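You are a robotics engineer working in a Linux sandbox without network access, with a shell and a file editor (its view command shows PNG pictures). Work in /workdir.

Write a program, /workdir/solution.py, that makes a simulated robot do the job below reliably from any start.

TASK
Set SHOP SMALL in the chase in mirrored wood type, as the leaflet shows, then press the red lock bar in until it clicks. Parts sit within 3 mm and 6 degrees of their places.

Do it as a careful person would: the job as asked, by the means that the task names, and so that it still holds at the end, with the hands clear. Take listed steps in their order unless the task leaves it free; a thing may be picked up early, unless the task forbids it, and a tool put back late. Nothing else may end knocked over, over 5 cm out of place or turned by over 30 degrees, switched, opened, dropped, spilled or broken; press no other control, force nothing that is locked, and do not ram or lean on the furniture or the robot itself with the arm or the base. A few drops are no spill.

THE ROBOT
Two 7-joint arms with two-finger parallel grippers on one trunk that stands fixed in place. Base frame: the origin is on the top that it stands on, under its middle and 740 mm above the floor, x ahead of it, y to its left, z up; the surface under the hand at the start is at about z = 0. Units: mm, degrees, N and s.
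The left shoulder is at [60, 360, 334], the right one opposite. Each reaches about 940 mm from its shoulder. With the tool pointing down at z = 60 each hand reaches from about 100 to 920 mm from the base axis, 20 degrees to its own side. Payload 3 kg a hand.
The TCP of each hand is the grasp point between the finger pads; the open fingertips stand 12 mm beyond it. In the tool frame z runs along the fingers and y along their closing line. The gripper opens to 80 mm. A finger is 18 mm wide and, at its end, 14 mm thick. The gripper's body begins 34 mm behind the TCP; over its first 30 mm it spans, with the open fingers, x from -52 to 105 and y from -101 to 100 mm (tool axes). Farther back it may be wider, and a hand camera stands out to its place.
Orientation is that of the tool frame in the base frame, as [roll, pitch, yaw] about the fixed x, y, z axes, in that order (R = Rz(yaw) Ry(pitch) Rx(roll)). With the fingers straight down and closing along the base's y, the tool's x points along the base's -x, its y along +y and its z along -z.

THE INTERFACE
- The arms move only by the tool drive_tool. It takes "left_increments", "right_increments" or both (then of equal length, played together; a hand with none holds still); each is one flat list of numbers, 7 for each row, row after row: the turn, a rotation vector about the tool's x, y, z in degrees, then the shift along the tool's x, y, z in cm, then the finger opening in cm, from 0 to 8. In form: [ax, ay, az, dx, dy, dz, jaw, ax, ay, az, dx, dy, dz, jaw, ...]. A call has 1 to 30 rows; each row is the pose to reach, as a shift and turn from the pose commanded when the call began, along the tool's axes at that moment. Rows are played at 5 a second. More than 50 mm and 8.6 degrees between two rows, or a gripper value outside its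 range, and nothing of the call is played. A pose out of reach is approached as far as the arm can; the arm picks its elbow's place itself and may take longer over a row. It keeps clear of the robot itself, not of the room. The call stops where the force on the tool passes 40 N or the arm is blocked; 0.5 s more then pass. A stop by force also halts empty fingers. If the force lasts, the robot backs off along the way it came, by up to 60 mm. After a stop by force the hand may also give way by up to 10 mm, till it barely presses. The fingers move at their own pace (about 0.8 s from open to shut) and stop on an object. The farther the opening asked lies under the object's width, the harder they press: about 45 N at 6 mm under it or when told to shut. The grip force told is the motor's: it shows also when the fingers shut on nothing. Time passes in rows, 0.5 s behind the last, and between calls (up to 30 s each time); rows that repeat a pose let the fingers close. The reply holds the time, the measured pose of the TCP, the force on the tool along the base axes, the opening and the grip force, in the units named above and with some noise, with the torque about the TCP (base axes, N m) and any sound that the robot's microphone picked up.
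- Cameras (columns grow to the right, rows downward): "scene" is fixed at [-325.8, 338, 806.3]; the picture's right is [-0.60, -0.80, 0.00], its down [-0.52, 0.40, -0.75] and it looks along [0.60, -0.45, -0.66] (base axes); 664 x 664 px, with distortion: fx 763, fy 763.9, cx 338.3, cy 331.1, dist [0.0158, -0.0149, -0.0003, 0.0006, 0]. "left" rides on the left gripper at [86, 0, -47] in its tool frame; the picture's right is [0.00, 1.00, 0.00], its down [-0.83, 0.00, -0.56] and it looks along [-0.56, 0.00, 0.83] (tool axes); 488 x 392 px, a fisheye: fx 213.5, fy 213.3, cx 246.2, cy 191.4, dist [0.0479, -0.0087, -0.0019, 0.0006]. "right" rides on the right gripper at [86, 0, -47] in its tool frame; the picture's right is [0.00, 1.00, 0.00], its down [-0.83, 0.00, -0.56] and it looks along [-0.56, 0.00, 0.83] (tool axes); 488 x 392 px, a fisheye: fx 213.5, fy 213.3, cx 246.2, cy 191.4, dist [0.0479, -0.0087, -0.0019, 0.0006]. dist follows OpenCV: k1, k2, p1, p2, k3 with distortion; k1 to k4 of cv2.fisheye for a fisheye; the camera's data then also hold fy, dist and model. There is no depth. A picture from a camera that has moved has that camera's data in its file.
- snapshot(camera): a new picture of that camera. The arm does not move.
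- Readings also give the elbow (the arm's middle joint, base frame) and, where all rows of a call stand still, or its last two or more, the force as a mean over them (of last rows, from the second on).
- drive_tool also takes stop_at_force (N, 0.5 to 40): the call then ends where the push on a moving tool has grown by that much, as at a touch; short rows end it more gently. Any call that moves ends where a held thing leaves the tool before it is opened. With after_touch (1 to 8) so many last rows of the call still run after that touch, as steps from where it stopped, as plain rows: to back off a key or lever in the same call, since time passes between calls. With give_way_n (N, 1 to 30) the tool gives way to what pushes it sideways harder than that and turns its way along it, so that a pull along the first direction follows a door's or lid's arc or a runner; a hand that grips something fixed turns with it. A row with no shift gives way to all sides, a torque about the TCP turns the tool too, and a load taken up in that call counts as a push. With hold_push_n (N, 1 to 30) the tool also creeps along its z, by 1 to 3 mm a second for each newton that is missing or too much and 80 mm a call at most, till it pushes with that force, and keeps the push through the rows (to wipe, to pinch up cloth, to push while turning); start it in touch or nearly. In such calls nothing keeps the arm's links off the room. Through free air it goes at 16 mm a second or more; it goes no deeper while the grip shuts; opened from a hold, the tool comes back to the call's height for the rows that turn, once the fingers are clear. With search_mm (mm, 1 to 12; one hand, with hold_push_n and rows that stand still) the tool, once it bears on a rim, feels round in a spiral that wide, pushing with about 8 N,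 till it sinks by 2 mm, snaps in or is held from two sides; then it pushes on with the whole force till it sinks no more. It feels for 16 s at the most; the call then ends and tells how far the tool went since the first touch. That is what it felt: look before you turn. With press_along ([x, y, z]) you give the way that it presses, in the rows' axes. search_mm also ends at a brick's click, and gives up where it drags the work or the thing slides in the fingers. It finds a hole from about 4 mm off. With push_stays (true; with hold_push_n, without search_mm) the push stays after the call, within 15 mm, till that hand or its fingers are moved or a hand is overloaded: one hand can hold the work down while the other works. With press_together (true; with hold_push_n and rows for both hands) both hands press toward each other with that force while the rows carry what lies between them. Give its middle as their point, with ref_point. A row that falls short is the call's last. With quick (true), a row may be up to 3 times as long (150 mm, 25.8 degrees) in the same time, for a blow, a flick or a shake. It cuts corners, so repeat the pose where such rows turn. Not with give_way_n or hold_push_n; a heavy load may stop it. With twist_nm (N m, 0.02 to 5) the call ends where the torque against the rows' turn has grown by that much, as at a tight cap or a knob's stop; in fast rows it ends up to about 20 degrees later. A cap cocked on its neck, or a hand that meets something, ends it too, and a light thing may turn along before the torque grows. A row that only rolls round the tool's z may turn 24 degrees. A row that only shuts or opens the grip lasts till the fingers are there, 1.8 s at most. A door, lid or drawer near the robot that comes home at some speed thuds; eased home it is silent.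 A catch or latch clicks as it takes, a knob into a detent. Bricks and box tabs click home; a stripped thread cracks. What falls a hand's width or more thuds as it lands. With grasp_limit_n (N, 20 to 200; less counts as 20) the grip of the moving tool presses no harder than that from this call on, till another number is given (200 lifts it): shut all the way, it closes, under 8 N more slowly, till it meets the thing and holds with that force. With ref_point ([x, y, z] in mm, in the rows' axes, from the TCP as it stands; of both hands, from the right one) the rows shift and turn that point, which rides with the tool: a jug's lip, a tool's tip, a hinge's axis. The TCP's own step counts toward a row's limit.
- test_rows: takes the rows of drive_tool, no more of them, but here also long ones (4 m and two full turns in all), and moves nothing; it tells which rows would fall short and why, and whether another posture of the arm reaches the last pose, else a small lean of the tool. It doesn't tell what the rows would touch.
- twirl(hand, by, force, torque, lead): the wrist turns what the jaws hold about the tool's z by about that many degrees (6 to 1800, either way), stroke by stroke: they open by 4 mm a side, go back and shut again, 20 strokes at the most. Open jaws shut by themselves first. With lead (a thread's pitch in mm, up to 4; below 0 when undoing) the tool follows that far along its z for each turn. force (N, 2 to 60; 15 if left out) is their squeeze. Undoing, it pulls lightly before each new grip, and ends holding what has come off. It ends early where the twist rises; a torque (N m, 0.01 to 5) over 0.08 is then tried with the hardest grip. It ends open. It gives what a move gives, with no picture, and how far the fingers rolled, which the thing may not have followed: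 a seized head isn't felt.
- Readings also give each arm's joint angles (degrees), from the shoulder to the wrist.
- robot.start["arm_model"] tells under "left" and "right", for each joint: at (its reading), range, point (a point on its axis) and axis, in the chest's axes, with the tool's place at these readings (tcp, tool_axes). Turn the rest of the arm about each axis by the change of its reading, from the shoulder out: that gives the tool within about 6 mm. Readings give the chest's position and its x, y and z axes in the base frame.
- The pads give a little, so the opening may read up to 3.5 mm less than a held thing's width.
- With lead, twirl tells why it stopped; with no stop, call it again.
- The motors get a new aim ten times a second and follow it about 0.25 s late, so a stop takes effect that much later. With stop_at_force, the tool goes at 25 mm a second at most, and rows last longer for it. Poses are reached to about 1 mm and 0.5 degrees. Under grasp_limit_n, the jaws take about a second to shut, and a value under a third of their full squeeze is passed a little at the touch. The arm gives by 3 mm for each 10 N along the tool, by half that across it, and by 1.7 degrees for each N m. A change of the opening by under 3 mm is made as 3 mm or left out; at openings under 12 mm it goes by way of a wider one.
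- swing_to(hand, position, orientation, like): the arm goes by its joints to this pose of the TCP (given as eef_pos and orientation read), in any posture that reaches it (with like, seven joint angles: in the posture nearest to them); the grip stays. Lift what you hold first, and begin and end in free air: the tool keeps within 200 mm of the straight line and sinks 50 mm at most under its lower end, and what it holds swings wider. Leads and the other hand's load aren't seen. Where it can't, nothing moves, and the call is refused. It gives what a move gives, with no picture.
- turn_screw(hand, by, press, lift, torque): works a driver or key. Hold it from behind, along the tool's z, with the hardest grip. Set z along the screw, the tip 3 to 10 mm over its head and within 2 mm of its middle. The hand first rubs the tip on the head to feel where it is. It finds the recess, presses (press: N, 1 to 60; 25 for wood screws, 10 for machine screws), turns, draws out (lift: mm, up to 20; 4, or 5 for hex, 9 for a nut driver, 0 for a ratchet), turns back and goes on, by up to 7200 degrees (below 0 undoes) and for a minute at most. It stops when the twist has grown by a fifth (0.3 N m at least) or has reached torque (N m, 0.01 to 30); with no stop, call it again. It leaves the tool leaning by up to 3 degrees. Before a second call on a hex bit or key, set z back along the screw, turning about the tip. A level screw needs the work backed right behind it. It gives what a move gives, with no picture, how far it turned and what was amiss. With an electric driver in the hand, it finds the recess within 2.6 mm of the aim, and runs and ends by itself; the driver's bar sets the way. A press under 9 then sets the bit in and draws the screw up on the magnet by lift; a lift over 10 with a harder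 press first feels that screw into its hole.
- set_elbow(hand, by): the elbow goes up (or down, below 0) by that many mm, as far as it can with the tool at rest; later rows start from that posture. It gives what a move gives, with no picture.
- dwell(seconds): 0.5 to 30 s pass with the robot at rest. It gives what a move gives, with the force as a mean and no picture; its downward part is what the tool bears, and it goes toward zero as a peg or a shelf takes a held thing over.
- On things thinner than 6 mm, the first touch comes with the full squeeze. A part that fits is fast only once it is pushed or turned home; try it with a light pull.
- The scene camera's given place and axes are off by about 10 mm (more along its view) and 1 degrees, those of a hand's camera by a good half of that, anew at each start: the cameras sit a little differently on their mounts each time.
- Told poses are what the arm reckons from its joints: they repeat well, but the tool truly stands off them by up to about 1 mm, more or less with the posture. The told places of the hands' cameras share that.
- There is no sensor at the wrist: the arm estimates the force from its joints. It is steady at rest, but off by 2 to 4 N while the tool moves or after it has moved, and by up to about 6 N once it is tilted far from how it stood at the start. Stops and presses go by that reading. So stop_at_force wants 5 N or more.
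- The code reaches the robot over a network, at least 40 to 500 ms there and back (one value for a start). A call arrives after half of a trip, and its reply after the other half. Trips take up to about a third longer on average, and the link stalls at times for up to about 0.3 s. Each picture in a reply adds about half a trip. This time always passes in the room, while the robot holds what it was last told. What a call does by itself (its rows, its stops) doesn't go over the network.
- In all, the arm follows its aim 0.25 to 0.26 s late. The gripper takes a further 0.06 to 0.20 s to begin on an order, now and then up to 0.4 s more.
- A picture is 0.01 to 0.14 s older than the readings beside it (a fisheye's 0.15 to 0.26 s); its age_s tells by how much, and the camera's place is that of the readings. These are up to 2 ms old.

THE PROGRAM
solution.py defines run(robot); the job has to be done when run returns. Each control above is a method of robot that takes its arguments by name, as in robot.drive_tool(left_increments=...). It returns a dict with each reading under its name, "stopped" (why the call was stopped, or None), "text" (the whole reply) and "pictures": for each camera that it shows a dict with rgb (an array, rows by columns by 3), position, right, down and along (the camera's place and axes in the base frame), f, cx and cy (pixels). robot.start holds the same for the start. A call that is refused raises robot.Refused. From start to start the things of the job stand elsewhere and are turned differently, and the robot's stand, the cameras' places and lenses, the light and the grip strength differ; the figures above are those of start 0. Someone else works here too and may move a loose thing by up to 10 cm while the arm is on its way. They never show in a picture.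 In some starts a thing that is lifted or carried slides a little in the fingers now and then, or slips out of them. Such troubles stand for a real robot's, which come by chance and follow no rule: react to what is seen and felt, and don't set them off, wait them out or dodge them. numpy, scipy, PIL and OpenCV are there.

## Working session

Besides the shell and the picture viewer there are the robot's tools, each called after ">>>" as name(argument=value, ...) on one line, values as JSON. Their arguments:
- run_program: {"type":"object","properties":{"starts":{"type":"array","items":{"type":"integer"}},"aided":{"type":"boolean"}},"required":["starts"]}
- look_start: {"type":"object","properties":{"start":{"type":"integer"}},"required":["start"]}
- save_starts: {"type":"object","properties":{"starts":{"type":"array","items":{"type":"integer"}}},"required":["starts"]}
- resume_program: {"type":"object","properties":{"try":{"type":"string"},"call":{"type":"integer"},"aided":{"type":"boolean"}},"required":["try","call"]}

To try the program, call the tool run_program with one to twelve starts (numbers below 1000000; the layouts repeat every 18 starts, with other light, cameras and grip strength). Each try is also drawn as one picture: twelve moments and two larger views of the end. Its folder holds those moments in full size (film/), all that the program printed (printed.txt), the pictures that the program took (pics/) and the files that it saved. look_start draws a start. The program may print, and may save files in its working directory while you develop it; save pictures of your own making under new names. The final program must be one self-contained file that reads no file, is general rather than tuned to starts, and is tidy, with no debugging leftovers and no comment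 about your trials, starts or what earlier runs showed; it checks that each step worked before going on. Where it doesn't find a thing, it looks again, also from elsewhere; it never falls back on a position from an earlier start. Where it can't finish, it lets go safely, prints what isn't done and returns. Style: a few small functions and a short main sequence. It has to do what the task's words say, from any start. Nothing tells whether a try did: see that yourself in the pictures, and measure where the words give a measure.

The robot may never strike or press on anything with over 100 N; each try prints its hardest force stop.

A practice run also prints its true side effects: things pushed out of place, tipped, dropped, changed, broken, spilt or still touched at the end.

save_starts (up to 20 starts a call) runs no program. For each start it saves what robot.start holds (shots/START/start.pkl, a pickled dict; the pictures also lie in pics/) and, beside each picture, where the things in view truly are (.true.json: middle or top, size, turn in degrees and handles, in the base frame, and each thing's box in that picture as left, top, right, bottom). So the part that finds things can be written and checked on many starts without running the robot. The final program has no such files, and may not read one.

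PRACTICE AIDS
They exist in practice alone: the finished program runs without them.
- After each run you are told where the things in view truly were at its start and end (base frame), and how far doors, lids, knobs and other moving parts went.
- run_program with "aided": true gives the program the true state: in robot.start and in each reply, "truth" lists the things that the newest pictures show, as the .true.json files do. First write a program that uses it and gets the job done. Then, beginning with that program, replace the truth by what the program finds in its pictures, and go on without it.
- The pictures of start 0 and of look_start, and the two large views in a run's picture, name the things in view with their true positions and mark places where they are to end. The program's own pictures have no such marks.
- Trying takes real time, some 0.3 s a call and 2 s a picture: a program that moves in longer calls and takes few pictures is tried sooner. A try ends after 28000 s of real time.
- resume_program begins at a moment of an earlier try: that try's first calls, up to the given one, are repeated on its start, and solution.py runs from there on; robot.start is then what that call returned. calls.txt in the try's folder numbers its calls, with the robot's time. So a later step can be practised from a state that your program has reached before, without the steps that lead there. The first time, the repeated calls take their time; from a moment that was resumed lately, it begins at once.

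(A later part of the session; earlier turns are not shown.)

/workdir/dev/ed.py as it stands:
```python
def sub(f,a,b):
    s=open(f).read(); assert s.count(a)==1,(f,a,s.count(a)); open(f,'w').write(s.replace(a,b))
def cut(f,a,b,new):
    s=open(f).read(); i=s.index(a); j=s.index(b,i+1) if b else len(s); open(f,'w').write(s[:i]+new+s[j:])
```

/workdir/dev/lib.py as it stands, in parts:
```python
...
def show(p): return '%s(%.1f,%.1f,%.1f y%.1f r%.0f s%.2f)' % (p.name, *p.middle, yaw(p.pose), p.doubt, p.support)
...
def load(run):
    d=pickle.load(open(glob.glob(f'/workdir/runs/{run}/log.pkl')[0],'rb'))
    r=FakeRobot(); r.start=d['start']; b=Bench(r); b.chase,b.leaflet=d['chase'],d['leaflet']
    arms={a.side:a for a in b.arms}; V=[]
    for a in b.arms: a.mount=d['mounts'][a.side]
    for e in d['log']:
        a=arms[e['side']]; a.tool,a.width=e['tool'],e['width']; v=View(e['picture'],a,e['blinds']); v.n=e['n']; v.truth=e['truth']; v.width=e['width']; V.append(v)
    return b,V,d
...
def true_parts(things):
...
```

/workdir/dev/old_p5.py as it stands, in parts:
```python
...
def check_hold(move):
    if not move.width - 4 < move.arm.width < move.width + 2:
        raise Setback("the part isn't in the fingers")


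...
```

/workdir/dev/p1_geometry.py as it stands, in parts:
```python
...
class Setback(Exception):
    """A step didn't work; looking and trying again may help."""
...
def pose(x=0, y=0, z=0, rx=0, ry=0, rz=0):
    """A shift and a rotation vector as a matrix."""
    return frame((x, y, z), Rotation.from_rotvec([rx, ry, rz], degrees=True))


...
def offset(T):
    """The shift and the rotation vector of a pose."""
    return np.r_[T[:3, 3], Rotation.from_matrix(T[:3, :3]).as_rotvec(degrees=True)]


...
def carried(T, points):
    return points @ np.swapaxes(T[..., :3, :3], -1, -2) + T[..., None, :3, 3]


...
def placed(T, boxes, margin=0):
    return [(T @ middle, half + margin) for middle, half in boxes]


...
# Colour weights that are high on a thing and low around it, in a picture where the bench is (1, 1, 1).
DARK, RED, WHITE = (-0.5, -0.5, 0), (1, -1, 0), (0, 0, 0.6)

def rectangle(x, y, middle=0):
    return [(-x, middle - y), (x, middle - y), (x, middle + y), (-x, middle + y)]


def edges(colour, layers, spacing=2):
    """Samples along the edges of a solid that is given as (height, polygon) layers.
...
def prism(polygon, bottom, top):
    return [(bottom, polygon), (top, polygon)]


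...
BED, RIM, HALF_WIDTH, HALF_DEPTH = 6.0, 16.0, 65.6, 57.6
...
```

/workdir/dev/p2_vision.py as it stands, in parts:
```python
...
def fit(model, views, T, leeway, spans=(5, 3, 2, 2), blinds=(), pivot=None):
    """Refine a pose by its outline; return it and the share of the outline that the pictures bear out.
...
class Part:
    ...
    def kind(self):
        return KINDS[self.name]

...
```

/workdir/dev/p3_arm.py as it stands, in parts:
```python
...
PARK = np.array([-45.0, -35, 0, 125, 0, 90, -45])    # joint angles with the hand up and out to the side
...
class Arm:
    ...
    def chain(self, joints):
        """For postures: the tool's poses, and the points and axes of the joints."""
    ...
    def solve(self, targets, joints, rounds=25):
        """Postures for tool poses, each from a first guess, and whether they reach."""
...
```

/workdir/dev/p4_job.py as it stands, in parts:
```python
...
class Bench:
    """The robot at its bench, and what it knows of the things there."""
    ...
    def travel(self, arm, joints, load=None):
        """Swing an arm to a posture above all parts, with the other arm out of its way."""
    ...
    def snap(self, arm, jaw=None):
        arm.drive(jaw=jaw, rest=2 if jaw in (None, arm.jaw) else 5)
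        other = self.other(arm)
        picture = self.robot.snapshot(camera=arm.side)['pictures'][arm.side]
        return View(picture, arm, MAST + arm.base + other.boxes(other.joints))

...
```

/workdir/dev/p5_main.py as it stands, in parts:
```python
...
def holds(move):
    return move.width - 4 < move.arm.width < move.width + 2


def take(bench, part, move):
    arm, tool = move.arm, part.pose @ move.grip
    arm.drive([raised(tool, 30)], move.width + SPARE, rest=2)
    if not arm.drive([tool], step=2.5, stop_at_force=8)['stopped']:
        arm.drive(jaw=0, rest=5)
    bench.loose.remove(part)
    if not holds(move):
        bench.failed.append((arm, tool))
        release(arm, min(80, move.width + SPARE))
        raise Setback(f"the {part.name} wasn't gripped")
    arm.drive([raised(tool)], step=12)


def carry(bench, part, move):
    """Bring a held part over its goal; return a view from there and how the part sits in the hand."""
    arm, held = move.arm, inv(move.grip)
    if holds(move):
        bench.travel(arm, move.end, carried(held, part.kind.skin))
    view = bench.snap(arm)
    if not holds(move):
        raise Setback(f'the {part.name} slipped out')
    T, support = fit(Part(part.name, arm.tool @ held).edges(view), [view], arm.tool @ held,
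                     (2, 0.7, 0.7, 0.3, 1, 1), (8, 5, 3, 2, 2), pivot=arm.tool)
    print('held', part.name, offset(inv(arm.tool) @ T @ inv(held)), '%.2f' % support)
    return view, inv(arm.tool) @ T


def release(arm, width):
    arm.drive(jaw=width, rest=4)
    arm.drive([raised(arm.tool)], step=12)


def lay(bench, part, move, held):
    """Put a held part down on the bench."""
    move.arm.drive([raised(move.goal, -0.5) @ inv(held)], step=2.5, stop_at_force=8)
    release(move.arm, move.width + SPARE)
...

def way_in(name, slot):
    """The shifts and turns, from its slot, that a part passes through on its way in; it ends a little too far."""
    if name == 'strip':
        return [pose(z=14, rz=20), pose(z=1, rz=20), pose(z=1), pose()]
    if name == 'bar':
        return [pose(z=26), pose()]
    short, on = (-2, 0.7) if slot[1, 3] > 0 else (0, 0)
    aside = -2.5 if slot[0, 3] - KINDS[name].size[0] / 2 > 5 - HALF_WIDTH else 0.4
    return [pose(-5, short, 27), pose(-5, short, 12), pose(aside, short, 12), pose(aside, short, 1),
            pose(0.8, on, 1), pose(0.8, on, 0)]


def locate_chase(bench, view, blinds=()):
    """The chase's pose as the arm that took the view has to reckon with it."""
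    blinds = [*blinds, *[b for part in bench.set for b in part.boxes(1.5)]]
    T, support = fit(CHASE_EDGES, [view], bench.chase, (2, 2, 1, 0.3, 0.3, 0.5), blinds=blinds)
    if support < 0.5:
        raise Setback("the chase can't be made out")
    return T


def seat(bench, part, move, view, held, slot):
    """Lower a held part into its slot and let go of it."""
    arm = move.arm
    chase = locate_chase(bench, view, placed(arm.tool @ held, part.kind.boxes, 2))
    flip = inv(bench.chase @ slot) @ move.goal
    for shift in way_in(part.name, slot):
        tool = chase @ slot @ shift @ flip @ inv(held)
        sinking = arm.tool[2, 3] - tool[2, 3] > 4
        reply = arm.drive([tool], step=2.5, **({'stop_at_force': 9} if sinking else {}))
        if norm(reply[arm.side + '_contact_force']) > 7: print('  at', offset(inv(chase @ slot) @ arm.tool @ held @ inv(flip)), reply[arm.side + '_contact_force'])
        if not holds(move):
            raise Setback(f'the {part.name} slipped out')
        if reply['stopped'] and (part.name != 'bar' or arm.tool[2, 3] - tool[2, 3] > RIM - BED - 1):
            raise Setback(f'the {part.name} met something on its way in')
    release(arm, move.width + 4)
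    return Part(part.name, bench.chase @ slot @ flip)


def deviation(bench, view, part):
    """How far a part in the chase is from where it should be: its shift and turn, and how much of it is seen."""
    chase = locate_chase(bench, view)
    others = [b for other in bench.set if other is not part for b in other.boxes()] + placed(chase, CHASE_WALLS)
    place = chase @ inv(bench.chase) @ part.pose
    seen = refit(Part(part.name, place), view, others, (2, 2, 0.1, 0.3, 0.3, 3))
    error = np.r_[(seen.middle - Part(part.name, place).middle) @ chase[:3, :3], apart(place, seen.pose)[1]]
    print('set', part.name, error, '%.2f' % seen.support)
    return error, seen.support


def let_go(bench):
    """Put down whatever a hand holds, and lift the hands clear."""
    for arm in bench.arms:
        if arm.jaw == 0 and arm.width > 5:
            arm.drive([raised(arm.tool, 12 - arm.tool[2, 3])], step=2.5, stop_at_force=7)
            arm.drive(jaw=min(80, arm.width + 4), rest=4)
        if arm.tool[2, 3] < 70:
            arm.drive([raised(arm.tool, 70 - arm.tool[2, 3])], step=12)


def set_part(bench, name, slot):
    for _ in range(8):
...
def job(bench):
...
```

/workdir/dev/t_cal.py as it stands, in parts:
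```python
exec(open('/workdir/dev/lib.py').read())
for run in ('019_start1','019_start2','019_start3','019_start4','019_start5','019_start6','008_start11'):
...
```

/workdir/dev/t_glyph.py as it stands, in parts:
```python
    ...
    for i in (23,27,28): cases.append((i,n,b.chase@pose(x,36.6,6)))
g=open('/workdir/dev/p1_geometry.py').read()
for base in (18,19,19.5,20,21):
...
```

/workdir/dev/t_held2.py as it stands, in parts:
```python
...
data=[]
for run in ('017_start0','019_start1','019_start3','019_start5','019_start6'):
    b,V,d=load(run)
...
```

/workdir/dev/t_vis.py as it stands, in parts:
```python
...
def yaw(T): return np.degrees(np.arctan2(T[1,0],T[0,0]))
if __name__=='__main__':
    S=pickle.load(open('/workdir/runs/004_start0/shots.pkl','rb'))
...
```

>>> run_program(starts=[2,7,8,9,10,11,12,13,14,15,16,17], aided=true)

```text
start 2: the program ran to its end; ended at 78 s after 46 calls; force stops 0; side effects: none; picture: runs/020_start2/film.png
truly, at the start (base frame, mm): type letter s middle [489.0, 232.0, 12.0], turned -3.0 degrees; type letter h middle [161.0, 194.0, 12.0], turned 102.0 degrees; type letter o middle [213.0, 325.0, 12.0], turned 37.0 degrees; type letter p middle [233.0, 30.0, 12.0], turned 144.0 degrees; type letter s middle [427.0, 234.0, 12.0], turned 167.0 degrees; type letter m middle [468.0, 137.0, 12.0], turned -161.0 degrees; type letter a middle [509.0, 11.0, 12.0], turned 171.0 degrees; type letter l middle [416.0, 59.0, 12.0], turned 177.0 degrees; type letter l middle [225.0, 109.0, 12.0], turned -141.0 degrees; spacing block middle [478.0, -252.0, 9.0], turned -154.0 degrees; type setting leaflet middle [650.0, -51.0, 133.0], turned -91.0 degrees
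truly, at the end (base frame, mm): type letter s middle [489.0, 232.0, 12.0], turned -3.0 degrees; type letter h middle [161.0, 194.0, 12.0], turned 102.0 degrees; type letter o middle [213.0, 325.0, 12.0], turned 37.0 degrees; type letter p middle [233.0, 30.0, 12.0], turned 144.0 degrees; type letter s middle [427.0, 234.0, 12.0], turned 167.0 degrees; type letter m middle [468.0, 137.0, 12.0], turned -161.0 degrees; type letter a middle [509.0, 11.0, 12.0], turned 171.0 degrees; type letter l middle [416.0, 59.0, 12.0], turned 177.0 degrees; type letter l middle [225.0, 109.0, 12.0], turned -141.0 degrees; spacing block middle [478.0, -252.0, 9.0], turned -154.0 degrees; spacing strip middle [201.0, -300.0, 9.0], turned 11.0 degrees; lock bar middle [185.0, -166.0, 10.0], turned -14.0 degrees; type setting leaflet middle [650.0, -51.0, 133.0], turned -91.0 degrees
AHLLMOPSSbbs
cpu 10 chase [379.7 -99.7   0. ] -90.1

start 7: the program ran to its end; ended at 86 s after 47 calls; force stops 0; side effects: none; picture: runs/020_start7/film.png
truly, at the start (base frame, mm): type letter s middle [421.0, 323.0, 12.0], turned 109.0 degrees; type letter h middle [279.0, 340.0, 12.0], turned -67.0 degrees; type letter o middle [461.0, 220.0, 12.0], turned -104.0 degrees; type letter s middle [491.0, 11.0, 12.0], turned -161.0 degrees; type letter m middle [584.0, 316.0, 12.0], turned 52.0 degrees; type letter a middle [184.0, 263.0, 12.0], turned 134.0 degrees; type letter l middle [530.0, 373.0, 12.0], turned -3.0 degrees; type letter l middle [340.0, 232.0, 12.0], turned 9.0 degrees; spacing block middle [474.0, -342.0, 9.0], turned -126.0 degrees; spacing strip middle [421.0, -236.0, 9.0], turned -106.0 degrees; lock bar middle [207.0, -94.0, 10.0], turned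 95.0 degrees; type setting leaflet middle [646.0, 21.0, 133.0], turned -87.0 degrees
truly, at the end (base frame, mm): type letter s middle [421.0, 323.0, 12.0], turned 109.0 degrees; type letter h middle [279.0, 340.0, 12.0], turned -67.0 degrees; type letter o middle [461.0, 220.0, 12.0], turned -104.0 degrees; type letter p middle [153.0, 78.0, 12.0], turned 157.0 degrees; type letter s middle [491.0, 11.0, 12.0], turned -161.0 degrees; type letter m middle [584.0, 316.0, 12.0], turned 52.0 degrees; type letter a middle [184.0, 263.0, 12.0], turned 134.0 degrees; type letter l middle [530.0, 373.0, 12.0], turned -3.0 degrees; type letter l middle [340.0, 232.0, 12.0], turned 9.0 degrees; spacing block middle [474.0, -342.0, 9.0], turned -126.0 degrees; spacing strip middle [421.0, -236.0, 9.0], turned -106.0 degrees; lock bar middle [207.0, -94.0, 10.0], turned 95.0 degrees; type setting leaflet middle [646.0, 21.0, 133.0], turned -87.0 degrees
AHLLMOPSSbbs
cpu 10 chase [379.8   0.1   0. ] -89.9

start 8: the program ran to its end; ended at 79 s after 41 calls; force stops 0; side effects: none; picture: runs/020_start8/film.png
truly, at the start (base frame, mm): type letter s middle [205.0, 75.0, 12.0], turned 105.0 degrees; type letter h middle [307.0, 204.0, 12.0], turned 6.0 degrees; type letter o middle [112.0, 207.0, 12.0], turned 156.0 degrees; type letter p middle [466.0, 298.0, 12.0], turned -161.0 degrees; type letter s middle [318.0, 36.0, 12.0], turned 87.0 degrees; type letter m middle [99.0, 77.0, 12.0], turned 32.0 degrees; type letter a middle [168.0, -60.0, 12.0], turned -125.0 degrees; type letter l middle [445.0, -48.0, 12.0], turned 150.0 degrees; type letter l middle [417.0, 212.0, 12.0], turned -84.0 degrees; spacing block middle [467.0, -225.0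, 9.0], turned 110.0 degrees; spacing strip middle [197.0, -436.0, 9.0], turned 110.0 degrees; lock bar middle [270.0, -266.0, 10.0], turned -121.0 degrees; type setting leaflet middle [582.0, 37.0, 133.0], turned -90.0 degrees
truly, at the end (base frame, mm): type letter s middle [205.0, 75.0, 12.0], turned 105.0 degrees; type letter h middle [307.0, 204.0, 12.0], turned 6.0 degrees; type letter o middle [112.0, 207.0, 12.0], turned 156.0 degrees; type letter p middle [466.0, 298.0, 12.0], turned -161.0 degrees; type letter s middle [318.0, 36.0, 12.0], turned 87.0 degrees; type letter m middle [99.0, 77.0, 12.0], turned 32.0 degrees; type letter a middle [168.0, -60.0, 12.0], turned -125.0 degrees; type letter l middle [445.0, -48.0, 12.0], turned 150.0 degrees; type letter l middle [417.0, 212.0, 12.0], turned -84.0 degrees; spacing block middle [467.0, -225.0, 9.0], turned 110.0 degrees; spacing strip middle [197.0, -436.0, 9.0], turned 110.0 degrees; lock bar middle [270.0, -266.0, 10.0], turned -121.0 degrees; type setting leaflet middle [582.0, 37.0, 133.0], turned -90.0 degrees
AHLLMOPSSbbs
cpu 9 chase [ 330.3 -100.4    0. ] -90.0

start 9: the program ran to its end; ended at 94 s after 48 calls; force stops 0; side effects: none; picture: runs/020_start9/film.png
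truly, at the start (base frame, mm): type letter s middle [223.0, 225.0, 12.0], turned 41.0 degrees; type letter h middle [342.0, 140.0, 12.0], turned -112.0 degrees; type letter o middle [192.0, 315.0, 12.0], turned 133.0 degrees; type letter p middle [420.0, 183.0, 12.0], turned 133.0 degrees; type letter s middle [138.0, 78.0, 12.0], turned -16.0 degrees; type letter m middle [571.0, 209.0, 12.0], turned -103.0 degrees; type letter a middle [294.0, 366.0, 12.0], turned 157.0 degrees; type letter l middle [260.0, 92.0, 12.0], turned 46.0 degrees; type letter l middle [381.0, 333.0, 12.0], turned 109.0 degrees; spacing block middle [278.0, -236.0, 9.0], turned 2.0 degrees; spacing strip middle [432.0, -143.0, 9.0], turned 89.0 degrees; lock bar middle [191.0, -183.0, 10.0], turned -116.0 degrees; type setting leaflet middle [601.0, -48.0, 133.0], turned -89.0 degrees
truly, at the end (base frame, mm): type letter s middle [223.0, 225.0, 12.0], turned 41.0 degrees; type letter h middle [342.0, 140.0, 12.0], turned -112.0 degrees; type letter o middle [192.0, 315.0, 12.0], turned 133.0 degrees; type letter p middle [420.0, 183.0, 12.0], turned 133.0 degrees; type letter s middle [138.0, 78.0, 12.0], turned -16.0 degrees; type letter a middle [294.0, 366.0, 12.0], turned 157.0 degrees; type letter l middle [260.0, 92.0, 12.0], turned 46.0 degrees; type letter l middle [381.0, 333.0, 12.0], turned 109.0 degrees; spacing block middle [278.0, -236.0, 9.0], turned 2.0 degrees; spacing strip middle [432.0, -143.0, 9.0], turned 89.0 degrees; lock bar middle [191.0, -183.0, 10.0], turned -116.0 degrees; type setting leaflet middle [601.0, -48.0, 133.0], turned -89.0 degrees
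AHLLMOPSSbbs
cpu 10 chase [330.7 -50.2   0. ] -90.1

start 10: the program ran to its end; ended at 76 s after 47 calls; force stops 0; side effects: none; picture: runs/020_start10/film.png
truly, at the start (base frame, mm): type letter s middle [350.0, 199.0, 12.0], turned -142.0 degrees; type letter h middle [458.0, 127.0, 12.0], turned 35.0 degrees; type letter o middle [226.0, 234.0, 12.0], turned 71.0 degrees; type letter p middle [507.0, -114.0, 12.0], turned -172.0 degrees; type letter s middle [250.0, -78.0, 12.0], turned 66.0 degrees; type letter m middle [461.0, 380.0, 12.0], turned 101.0 degrees; type letter a middle [185.0, -41.0, 12.0], turned 155.0 degrees; spacing block middle [408.0, -164.0, 9.0], turned 94.0 degrees; spacing strip middle [390.0, -275.0, 9.0], turned 138.0 degrees; lock bar middle [278.0, 24.0, 11.0], turned 90.0 degrees; type setting leaflet middle [645.0, -1.0, 133.0], turned -90.0 degrees
truly, at the end (base frame, mm): type letter s middle [350.0, 199.0, 12.0], turned -142.0 degrees; type letter h middle [458.0, 127.0, 12.0], turned 35.0 degrees; type letter o middle [226.0, 234.0, 12.0], turned 71.0 degrees; type letter p middle [507.0, -114.0, 12.0], turned -172.0 degrees; type letter s middle [250.0, -78.0, 12.0], turned 66.0 degrees; type letter m middle [461.0, 380.0, 12.0], turned 101.0 degrees; type letter a middle [185.0, -41.0, 12.0], turned 155.0 degrees; type letter l middle [172.0, 399.0, 12.0], turned 158.0 degrees; type letter l middle [176.0, 301.0, 12.0], turned 60.0 degrees; spacing block middle [408.0, -164.0, 9.0], turned 94.0 degrees; spacing strip middle [390.0, -275.0, 9.0], turned 138.0 degrees; lock bar middle [278.0, 24.0, 11.0], turned 90.0 degrees; type setting leaflet middle [645.0, -1.0, 133.0], turned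 -90.0 degrees
AHLLMOPSSbbs
cpu 11 chase [380.2  -0.6   0. ] -90.1

start 11: the program ran to its end; ended at 92 s after 57 calls; force stops 0; side effects: none; picture: runs/020_start11/film.png
truly, at the start (base frame, mm): type letter s middle [111.0, -208.0, 12.0], turned -126.0 degrees; type letter h middle [-79.0, -186.0, 12.0], turned 173.0 degrees; type letter o middle [312.0, -36.0, 12.0], turned -47.0 degrees; type letter p middle [166.0, 158.0, 12.0], turned 63.0 degrees; type letter s middle [224.0, -21.0, 12.0], turned 30.0 degrees; type letter m middle [24.0, -96.0, 12.0], turned 36.0 degrees; type letter a middle [132.0, 15.0, 12.0], turned -7.0 degrees; type letter l middle [118.0, -73.0, 12.0], turned 142.0 degrees; type letter l middle [20.0, 191.0, 12.0], turned -130.0 degrees; spacing block middle [428.0, -173.0, 9.0], turned 9.0 degrees; spacing strip middle [244.0, -332.0, 9.0], turned -43.0 degrees; lock bar middle [305.0, -471.0, 10.0], turned -126.0 degrees; type setting leaflet middle [452.0, 28.0, 133.0], turned -45.0 degrees
truly, at the end (base frame, mm): type letter s middle [111.0, -208.0, 12.0], turned -126.0 degrees; type letter h middle [-79.0, -186.0, 12.0], turned 173.0 degrees; type letter o middle [312.0, -36.0, 12.0], turned -47.0 degrees; type letter p middle [166.0, 158.0, 12.0], turned 63.0 degrees; type letter s middle [224.0, -21.0, 12.0], turned 30.0 degrees; type letter m middle [24.0, -96.0, 12.0], turned 36.0 degrees; type letter a middle [132.0, 15.0, 12.0], turned -7.0 degrees; type letter l middle [118.0, -73.0, 12.0], turned 142.0 degrees; type letter l middle [20.0, 191.0, 12.0], turned -130.0 degrees; spacing block middle [428.0, -173.0, 9.0], turned 9.0 degrees; spacing strip middle [244.0, -332.0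, 9.0], turned -43.0 degrees; lock bar middle [305.0, -471.0, 10.0], turned -126.0 degrees; type setting leaflet middle [452.0, 28.0, 133.0], turned -45.0 degrees
ALLLMOPSSbb
cpu 10 chase [ 268.6 -156.     0. ] -45.2

start 12: the program ran to its end; ended at 88 s after 47 calls; force stops 0; side effects: none; picture: runs/020_start12/film.png
truly, at the start (base frame, mm): type letter s middle [313.0, 362.0, 12.0], turned 98.0 degrees; type letter h middle [180.0, 179.0, 12.0], turned 90.0 degrees; type letter o middle [319.0, 271.0, 12.0], turned -144.0 degrees; type letter p middle [464.0, 336.0, 12.0], turned 162.0 degrees; type letter s middle [503.0, -43.0, 12.0], turned -176.0 degrees; type letter m middle [412.0, 434.0, 12.0], turned 172.0 degrees; type letter a middle [256.0, 149.0, 12.0], turned -63.0 degrees; type letter l middle [250.0, -41.0, 12.0], turned 176.0 degrees; spacing block middle [241.0, -354.0, 9.0], turned -92.0 degrees; spacing strip middle [433.0, -340.0, 9.0], turned -128.0 degrees; lock bar middle [218.0, -208.0, 10.0], turned 60.0 degrees; type setting leaflet middle [637.0, 12.0, 133.0], turned -87.0 degrees
truly, at the end (base frame, mm): type letter s middle [313.0, 362.0, 12.0], turned 98.0 degrees; type letter h middle [180.0, 179.0, 12.0], turned 90.0 degrees; type letter o middle [319.0, 271.0, 12.0], turned -144.0 degrees; type letter p middle [464.0, 336.0, 12.0], turned 162.0 degrees; type letter s middle [503.0, -43.0, 12.0], turned -176.0 degrees; type letter m middle [412.0, 434.0, 12.0], turned 172.0 degrees; type letter a middle [256.0, 149.0, 12.0], turned -63.0 degrees; type letter l middle [172.0, 269.0, 12.0], turned -174.0 degrees; type letter l middle [250.0, -41.0, 12.0], turned 176.0 degrees; spacing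 block middle [241.0, -354.0, 9.0], turned -92.0 degrees; spacing strip middle [433.0, -340.0, 9.0], turned -128.0 degrees; lock bar middle [218.0, -208.0, 10.0], turned 60.0 degrees; type setting leaflet middle [637.0, 12.0, 133.0], turned -87.0 degrees
AHLLMOPSSbbs
cpu 9 chase [379.4  -1.1   0. ] -90.3

start 13: the program ran to its end; ended at 77 s after 41 calls; force stops 0; side effects: none; picture: runs/020_start13/film.png
truly, at the start (base frame, mm): type letter s middle [353.0, 89.0, 12.0], turned 123.0 degrees; type letter h middle [341.0, 207.0, 12.0], turned -8.0 degrees; type letter o middle [447.0, -70.0, 12.0], turned -75.0 degrees; type letter p middle [279.0, 60.0, 12.0], turned -118.0 degrees; type letter s middle [507.0, 324.0, 12.0], turned -79.0 degrees; type letter m middle [160.0, -174.0, 12.0], turned 6.0 degrees; type letter a middle [137.0, -30.0, 12.0], turned -112.0 degrees; type letter l middle [465.0, 151.0, 12.0], turned -14.0 degrees; type letter l middle [270.0, 152.0, 12.0], turned 50.0 degrees; spacing block middle [281.0, -285.0, 9.0], turned 117.0 degrees; spacing strip middle [407.0, -355.0, 9.0], turned 166.0 degrees; lock bar middle [229.0, -348.0, 10.0], turned 5.0 degrees; type setting leaflet middle [589.0, -100.0, 133.0], turned -90.0 degrees
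truly, at the end (base frame, mm): type letter s middle [353.0, 89.0, 12.0], turned 123.0 degrees; type letter h middle [341.0, 207.0, 12.0], turned -8.0 degrees; type letter o middle [447.0, -70.0, 12.0], turned -75.0 degrees; type letter p middle [279.0, 60.0, 12.0], turned -118.0 degrees; type letter s middle [507.0, 324.0, 12.0], turned -79.0 degrees; type letter m middle [160.0, -174.0, 12.0], turned 6.0 degrees; type letter a middle [137.0, -30.0, 12.0], turned -112.0 degrees; type letter l middle [465.0, 151.0, 12.0], turned -14.0 degrees; type letter l middle [270.0, 152.0, 12.0], turned 50.0 degrees; spacing block middle [281.0, -285.0, 9.0], turned 117.0 degrees; spacing strip middle [407.0, -355.0, 9.0], turned 166.0 degrees; lock bar middle [229.0, -348.0, 10.0], turned 5.0 degrees; type setting leaflet middle [589.0, -100.0, 133.0], turned -90.0 degrees
AHLMOPSSbbs
cpu 10 chase [ 330.3 -100.2    0. ] -90.3

start 14: the program ran to its end; ended at 115 s after 64 calls; force stops 0; side effects: none; picture: runs/020_start14/film.png
truly, at the start (base frame, mm): type letter s middle [316.0, 242.0, 12.0], turned -97.0 degrees; type letter h middle [209.0, -15.0, 12.0], turned 10.0 degrees; type letter p middle [341.0, 134.0, 12.0], turned -172.0 degrees; type letter s middle [269.0, 357.0, 12.0], turned -157.0 degrees; type letter m middle [411.0, 174.0, 12.0], turned 135.0 degrees; type letter a middle [411.0, 89.0, 12.0], turned 16.0 degrees; type letter l middle [397.0, 354.0, 12.0], turned -22.0 degrees; spacing block middle [411.0, -197.0, 9.0], turned 121.0 degrees; lock bar middle [234.0, -305.0, 10.0], turned 10.0 degrees; type setting leaflet middle [595.0, -27.0, 133.0], turned -90.0 degrees
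truly, at the end (base frame, mm): type letter s middle [316.0, 242.0, 12.0], turned -97.0 degrees; type letter h middle [209.0, -15.0, 12.0], turned 10.0 degrees; type letter o middle [136.0, 185.0, 12.0], turned 100.0 degrees; type letter p middle [341.0, 134.0, 12.0], turned -172.0 degrees; type letter s middle [269.0, 357.0, 12.0], turned -157.0 degrees; type letter m middle [411.0, 174.0, 12.0], turned 135.0 degrees; type letter a middle [411.0, 89.0, 12.0], turned 16.0 degrees; type letter l middle [102.0, 47.0, 12.0], turned -139.0 degrees; type letter l middle [397.0, 354.0, 12.0], turned -22.0 degrees; spacing block middle [411.0, -197.0, 9.0], turned 121.0 degrees; spacing strip middle [98.0, -86.0, 9.0], turned -150.0 degrees; lock bar middle [234.0, -305.0, 10.0], turned 10.0 degrees; type setting leaflet middle [595.0, -27.0, 133.0], turned -90.0 degrees
AHLMOPSSbbs
cpu 22 chase [329.9 -50.6   0. ] -90.1

start 15: the program ran to its end; ended at 77 s after 47 calls; force stops 0; side effects: none; picture: runs/020_start15/film.png
truly, at the start (base frame, mm): type letter s middle [187.0, 204.0, 12.0], turned -117.0 degrees; type letter h middle [313.0, 45.0, 12.0], turned 9.0 degrees; type letter o middle [181.0, 104.0, 12.0], turned -44.0 degrees; type letter p middle [395.0, -315.0, 12.0], turned 163.0 degrees; type letter m middle [175.0, -139.0, 12.0], turned -178.0 degrees; type letter a middle [177.0, -248.0, 12.0], turned -75.0 degrees; type letter l middle [153.0, -50.0, 12.0], turned 39.0 degrees; type letter l middle [216.0, -17.0, 12.0], turned 119.0 degrees; spacing block middle [239.0, -278.0, 9.0], turned 23.0 degrees; spacing strip middle [374.0, -392.0, 9.0], turned 168.0 degrees; lock bar middle [151.0, -482.0, 10.0], turned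 8.0 degrees; type setting leaflet middle [583.0, -168.0, 133.0], turned -91.0 degrees
truly, at the end (base frame, mm): type letter s middle [187.0, 204.0, 12.0], turned -117.0 degrees; type letter h middle [313.0, 45.0, 12.0], turned 9.0 degrees; type letter o middle [181.0, 104.0, 12.0], turned -44.0 degrees; type letter p middle [395.0, -315.0, 12.0], turned 163.0 degrees; type letter s middle [72.0, 241.0, 12.0], turned 32.0 degrees; type letter m middle [175.0, -139.0, 12.0], turned -178.0 degrees; type letter a middle [177.0, -248.0, 12.0], turned -75.0 degrees; type letter l middle [153.0, -50.0, 12.0], turned 39.0 degrees; type letter l middle [216.0, -17.0, 12.0], turned 119.0 degrees; spacing block middle [239.0, -278.0, 9.0], turned 23.0 degrees; spacing strip middle [374.0, -392.0, 9.0], turned 168.0 degrees; lock bar middle [151.0, -482.0, 10.0], turned 8.0 degrees; type setting leaflet middle [583.0, -168.0, 133.0], turned -91.0 degrees
AHLLMOPPSbbs
cpu 9 chase [ 329.9 -149.9    0. ] -90.4

start 16: the program ran to its end; ended at 90 s after 46 calls; force stops 0; side effects: none; picture: runs/020_start16/film.png
truly, at the start (base frame, mm): type letter s middle [240.0, 272.0, 12.0], turned 129.0 degrees; type letter h middle [389.0, 517.0, 12.0], turned -167.0 degrees; type letter o middle [325.0, 425.0, 12.0], turned -132.0 degrees; type letter p middle [251.0, -117.0, 12.0], turned 143.0 degrees; type letter s middle [433.0, 258.0, 12.0], turned -96.0 degrees; type letter m middle [464.0, -38.0, 12.0], turned 69.0 degrees; type letter a middle [491.0, 424.0, 12.0], turned 151.0 degrees; type letter l middle [257.0, 154.0, 12.0], turned -81.0 degrees; spacing block middle [432.0, -209.0, 9.0], turned -167.0 degrees; spacing strip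 middle [325.0, -65.0, 9.0], turned -7.0 degrees; lock bar middle [219.0, -205.0, 10.0], turned 4.0 degrees; type setting leaflet middle [653.0, 105.0, 133.0], turned -89.0 degrees
truly, at the end (base frame, mm): type letter s middle [240.0, 272.0, 12.0], turned 129.0 degrees; type letter h middle [389.0, 517.0, 12.0], turned -167.0 degrees; type letter o middle [325.0, 425.0, 12.0], turned -132.0 degrees; type letter p middle [251.0, -117.0, 12.0], turned 143.0 degrees; type letter s middle [433.0, 258.0, 12.0], turned -96.0 degrees; type letter m middle [464.0, -38.0, 12.0], turned 69.0 degrees; type letter a middle [491.0, 424.0, 12.0], turned 151.0 degrees; type letter l middle [60.0, 202.0, 12.0], turned -9.0 degrees; type letter l middle [257.0, 154.0, 12.0], turned -81.0 degrees; spacing block middle [432.0, -209.0, 9.0], turned -167.0 degrees; spacing strip middle [325.0, -65.0, 9.0], turned -7.0 degrees; lock bar middle [219.0, -205.0, 10.0], turned 4.0 degrees; type setting leaflet middle [653.0, 105.0, 133.0], turned -89.0 degrees
AHLLMOPSSbbs
cpu 10 chase [379.3  99.8   0. ] -90.1

start 17: the program ran to its end; ended at 87 s after 47 calls; force stops 0; side effects: none; picture: runs/020_start17/film.png
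truly, at the start (base frame, mm): type letter s middle [426.0, -185.0, 12.0], turned 8.0 degrees; type letter p middle [506.0, 314.0, 12.0], turned -57.0 degrees; type letter s middle [199.0, 15.0, 12.0], turned -167.0 degrees; type letter m middle [520.0, 248.0, 12.0], turned 124.0 degrees; type letter a middle [371.0, 185.0, 12.0], turned 120.0 degrees; type letter l middle [309.0, 332.0, 12.0], turned -54.0 degrees; type letter l middle [198.0, -120.0, 12.0], turned 20.0 degrees; spacing block middle [407.0, -344.0, 9.0], turned 79.0 degrees; spacing strip middle [282.0, -316.0, 9.0], turned -173.0 degrees; type setting leaflet middle [595.0, -13.0, 133.0], turned -89.0 degrees
truly, at the end (base frame, mm): type letter s middle [426.0, -185.0, 12.0], turned 8.0 degrees; type letter h middle [126.0, 53.0, 12.0], turned 69.0 degrees; type letter o middle [71.0, 85.0, 12.0], turned 1.0 degrees; type letter p middle [506.0, 314.0, 12.0], turned -57.0 degrees; type letter s middle [199.0, 15.0, 12.0], turned -167.0 degrees; type letter m middle [520.0, 248.0, 12.0], turned 124.0 degrees; type letter a middle [371.0, 185.0, 12.0], turned 120.0 degrees; type letter l middle [309.0, 332.0, 12.0], turned -54.0 degrees; type letter l middle [198.0, -120.0, 12.0], turned 20.0 degrees; spacing block middle [407.0, -344.0, 9.0], turned 79.0 degrees; spacing strip middle [282.0, -316.0, 9.0], turned -173.0 degrees; lock bar middle [114.0, -58.0, 10.0], turned -84.0 degrees; type setting leaflet middle [595.0, -13.0, 133.0], turned -89.0 degrees
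AHLLMOPSSbbs
cpu 10 chase [330.7 -50.4   0. ] -90.0
```

```bash
cd /workdir/dev; python - <<'E'
from ed import *
sub('p1_geometry.py',"DARK, RED, WHITE = (-0.5, -0.5, 0), (1, -1, 0), (0, 0, 0.6)","DARK, RED, WHITE, WOOD = (-0.5, -0.5, 0), (1, -1, 0), (0, 0, 0.6), (1, 0, -0.6)")
cut('p5_main.py','def carry(','def release(','''def carry(bench, part, move):
    """Bring a held part over its goal; return a view from there and how the part sits in the hand."""
    arm, held = move.arm, inv(move.grip)
    check_hold(part, move)
    bench.travel(arm, move.end, carried(held, part.kind.skin))
    view = bench.snap(arm)
    check_hold(part, move)
    return view, in_hand(part, view, held)


def in_hand(part, view, held):
    """How a part sits in the hand that took a view, starting from how it should."""
    model = Part(part.name, view.tool @ held).edges(view)
    if part.kind.colour == 'black':
        body = edges(WOOD, prism(rectangle(*part.kind.size[:2] / 2), 0, 19.7), 1.5)
        model = np.vstack([model, body[body[:, 2] < 19]])
    T, support = fit(model, [view], view.tool @ held, (2.5, 0.7, 2.5, 0.3, 3, 1), (8, 5, 3, 2, 2), pivot=view.tool)
    print('held', part.name, offset(inv(view.tool) @ T @ inv(held)), '%.2f' % support)
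    return inv(view.tool) @ T


''')
sub('p5_main.py','''def take(''','''def check_hold(part, move):
    if not holds(move):
        raise Setback(f'the {part.name} slipped out')


def take(''')
cut('p5_main.py','def way_in(','def locate_chase(','')
cut('p5_main.py','def seat(','def deviation(','''def seat(bench, part, move, view, held, slot):
    """Lower a held part into the chase with room to spare, feel it home and let go of it."""
    arm = move.arm
    place = locate_chase(bench, view, placed(arm.tool @ held, part.kind.boxes, 2)) @ slot
    flip = inv(bench.chase @ slot) @ move.goal

    def go(x, y, z, turn=0, step=2.5, **touch):
        reply = arm.drive([place @ pose(x, y, z, rz=turn) @ flip @ inv(held)], step=step, **touch)
        check_hold(part, move)
        if touch: print('   ', np.array([x, y, z]), '->', (inv(place) @ arm.tool @ held)[:3, 3], reply[arm.side + '_contact_force'])
        return (inv(place) @ arm.tool @ held)[:3, 3]

    def sink(x, y, z, turn=0, short_by=4):
        height = go(x, y, z, turn, stop_at_force=8)[2]
        if height > max(z, 0) + short_by:
            raise Setback(f'the {part.name} met something on its way in')
        return height

    if part.name == 'bar':
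        go(0, 0, 26)
        sink(0, 0, -2, short_by=7)
    elif part.name == 'strip':
        go(0, 0, 16, 20, step=6)
        go(0, 0, max(2, sink(0, 0, 2, 20)))
        sink(0, 0, -2)
    else:
        y = -2 if slot[1, 3] > 0 else 0
        z = 13 if slot[0, 3] - part.kind.size[0] / 2 < 6 - HALF_WIDTH else 3    # over the rim for a row's last
        go(-6, y, 28)
        sink(-6, y, z)
        x = go(3, y, z, step=0.7, stop_at_force=6)[0]
        if x < -1.5:
            x = go(3, y, z, step=0.7, stop_at_force=10)[0]
        z = sink(x, y, -2)
        if y:
            go(x, 0.7, z + 0.3)
    release(arm, move.width + 4)
    return Part(part.name, bench.chase @ slot @ flip)


''')
E
cat > t_mock.py <<'E'
exec(open('/workdir/dev/lib.py').read())
exec(open('/workdir/dev/p5_main.py').read())
import traceback,builtins
RUNS={0:'017_start0',**{s:f'019_start{s}' for s in (1,3,4,5,6)},**{s:f'020_start{s}' for s in (2,7,8,9,10,11,12,13,14,15,16,17)}}
def layout(s):
    b,V,d=load(RUNS[s]); things=[]
    for v in V[:10]:
        for t in v.truth or []:
            if all(norm(np.subtract(t['centre'],u['centre']))>12 for u in things): things.append(t)
    b=Bench(b.robot); b.chase,b.leaflet=d['chase'],d['leaflet']; b.loose=true_parts(things)
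    for a in b.arms: a.joints=PARK.copy(); a.tool=a.chain(PARK[None])[0][0]; a.parked=True
    return b
stats={}
def drive(self,poses=(),jaw=None,step=25,rest=0,**o):
    self.jaw=self.jaw if jaw is None else jaw; self.width=self.jaw if self.jaw else getattr(self,'held',0)
    for T in poses:
        j,ok=self.solve(T[None],self.joints[None],40); self.joints=j[0]; self.tool=T
        if not ok[0]: out.append('!unreached')
    return {'stopped':None,self.side+'_contact_force':[0,0,0]}
def swing(self,j,stride): stats['deg']+=abs(j-self.joints).max(); stats['n']+=1; self.joints=j.copy(); self.tool=self.chain(j[None])[0][0]; self.parked=False
Arm.drive,Arm.swing=drive,swing
Bench.snap=lambda self,arm,jaw=None:(arm.drive(jaw=jaw),None)[1]
Bench.notice=lambda self,v:None
Bench.survey=lambda self:None
in_hand=lambda part,view,held:held
locate_chase=lambda b,v,bl=():b.chase
deviation=lambda *a:(np.zeros(4),1)
_take=take
def take(b,p,m):
    m.arm.held=m.width; out.append('%s%s%s%.0f'%(p.name[:2],m.arm.side[0],'' if m.sets else '*',m.cost)); _take(b,p,m)
def print(*a):
    if a[0]=='SETBACK': out.append('[%s]'%a[1])
if __name__=='__main__':
  for s in map(int,sys.argv[1:]) if sys.argv[1:] else range(18):
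    out=[]; stats.update(deg=0,n=0); b=layout(s); b.robot.n=0; t=time.time(); n=len(b.loose)
    try: job(b)
    except Setback as e: out.append('FAILED '+str(e)+' '+' '.join(show(p)[:18] for p in b.loose if p.name in str(e).split()))
    builtins.print(s,n,' '.join(out),'| %d swings %.0f deg %.0fs'%(stats['n'],stats['deg'],time.time()-t),flush=True)
E
export OMP_NUM_THREADS=1 OPENBLAS_NUM_THREADS=1; (python t_mock.py 0 1 2 3 4 5 6 7 8 > /tmp/m1 2>&1 & python t_mock.py 9 10 11 12 13 14 15 16 17 > /tmp/m2 2>&1; wait); cat /tmp/m1 /tmp/m2
```

```text
0 12 Sl-1 Hl-2 Ol-1 Pl-1 blr2 str6 Sr-0 Ml*0 Ml-1 Al-2 Lr-2 Lr-0 bar*0 bar*3 bal-2 | 56 swings 3635 deg 19s
1 12 Sr-2 Hr-2 Or-2 Pr-1 bll*1 bll-2 str3 Sl*2 Sr-1 Mr*-0 Mr-2 Ar-2 Lr-2 Lr-1 bal*3 bar-2 | 55 swings 3584 deg 19s
2 12 Sr-2 Hl4 Or*2 Or-2 Pr-1 blr-2 str6 Sl-2 Ml-1 Ar-1 Lr-2 Lr-2 bal*0 bar*3 bal-2 | 57 swings 3897 deg 18s
3 12 Sl*-0 Sl-2 Hl-1 Or-2 Pl-1 blr-2 stl-2 Sr-0 Mr-2 Al-1 Lr-2 Lr-2 bal*1 bal*3 bar-2 | 64 swings 3920 deg 16s
4 12 [there is no way to grip the S] FAILED there is no way to grip the S S(88.0,73.0,11.5 y S(314.0,244.0,11.5 | 0 swings 0 deg 1s
5 12 Sr-1 Hl5 Or-2 Pl-0 bll-1 stl-2 Sl3 Ml-2 Ar-2 Lr-2 Lr-2 bar*3 bar-1 | 48 swings 3406 deg 7s
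6 12 Sr-0 Hr-1 Or-2 Pr-1 bll-2 stl-1 Sl*6 Sr-1 Mr-1 Al*1 Al-2 Lr*5 Lr-2 Ll-0 bal*3 bal*4 bal-2 | 56 swings 3632 deg 22s
7 12 Sr-2 Hl2 Ol*-1 Ol-2 Pr*-0 Pr-1 blr-2 str-2 Sr-1 Ml-1 Al6 Lr-2 Ll-2 bal*-0 bal*3 bar-2 | 55 swings 3522 deg 22s
8 12 Sl-2 Hr-2 Or*1 Or-2 Pl*0 Pl-2 bll*-0 bll-2 str*4 str-1 Sl-0 Mr*1 Mr-1 Al*-1 Al-2 [there is no way to grip the L] FAILED there is no way to grip the L L(445.0,-48.0,11.5 L(417.0,212.0,11.5 | 52 swings 2974 deg 26s
9 12 Sr*0 Sr-2 Hr-2 Or*3 Or-2 Pr-1 bll-2 [there is no way to grip the strip] FAILED there is no way to grip the strip strip(432.0,-143.0 | 20 swings 1081 deg 9s
10 12 Sl-2 Hl-2 Or-1 Pr-1 blr-2 stl-2 Sr-2 Ml-2 Al-2 Lr*3 Lr-2 [there is no way to grip the L] FAILED there is no way to grip the L L(172.0,399.0,11.5 | 39 swings 2319 deg 8s
11 12 Sl*0 Sl*1 Sl-2 [the right arm finds no clear way] FAILED the right arm finds no clear way  | 11 swings 548 deg 10s
12 12 Sl-1 Hr-2 Or-2 Pl-1 blr5 str-2 Sr*0 Sr-2 Ml-1 Ar-2 Lr-1 Ll*7 Ll-1 bal*3 bar-2 | 55 swings 3936 deg 17s
13 12 Sl-2 Hr-2 Or*-0 Or-2 Pr-2 bll-1 stl-1 Sl-2 Ml-1 Al*1 Al-2 Lr-1 Ll-1 bal*2 bar*3 bar-1 | 54 swings 3390 deg 18s
14 12 Sr-2 Hr-2 Ol4 Pl-1 bll-1 str*5 str-2 Sr*1 Sr-1 Mr-1 Al-2 [there is no way to grip the L] FAILED there is no way to grip the L L(102.0,47.0,11.5  L(397.0,354.0,11.5 | 35 swings 2385 deg 9s
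15 12 Sr0 Hr-1 Or-1 Pl-1 blr3 str1 [there is no way to grip the S] FAILED there is no way to grip the S S(72.0,241.0,11.5  | 24 swings 1480 deg 3s
16 12 Sr-2 Hl-1 Ol2 Pl-2 bll-2 stl-2 Sl4 Ml-1 Al-1 Lr-2 Lr*3 Lr-2 bal*-0 bal*3 bar-2 | 49 swings 3674 deg 16s
17 12 Sr-2 Hr*3 Hr-2 [there is no way to grip the O] FAILED there is no way to grip the O O(71.0,85.0,11.5 y | 8 swings 421 deg 5s
```

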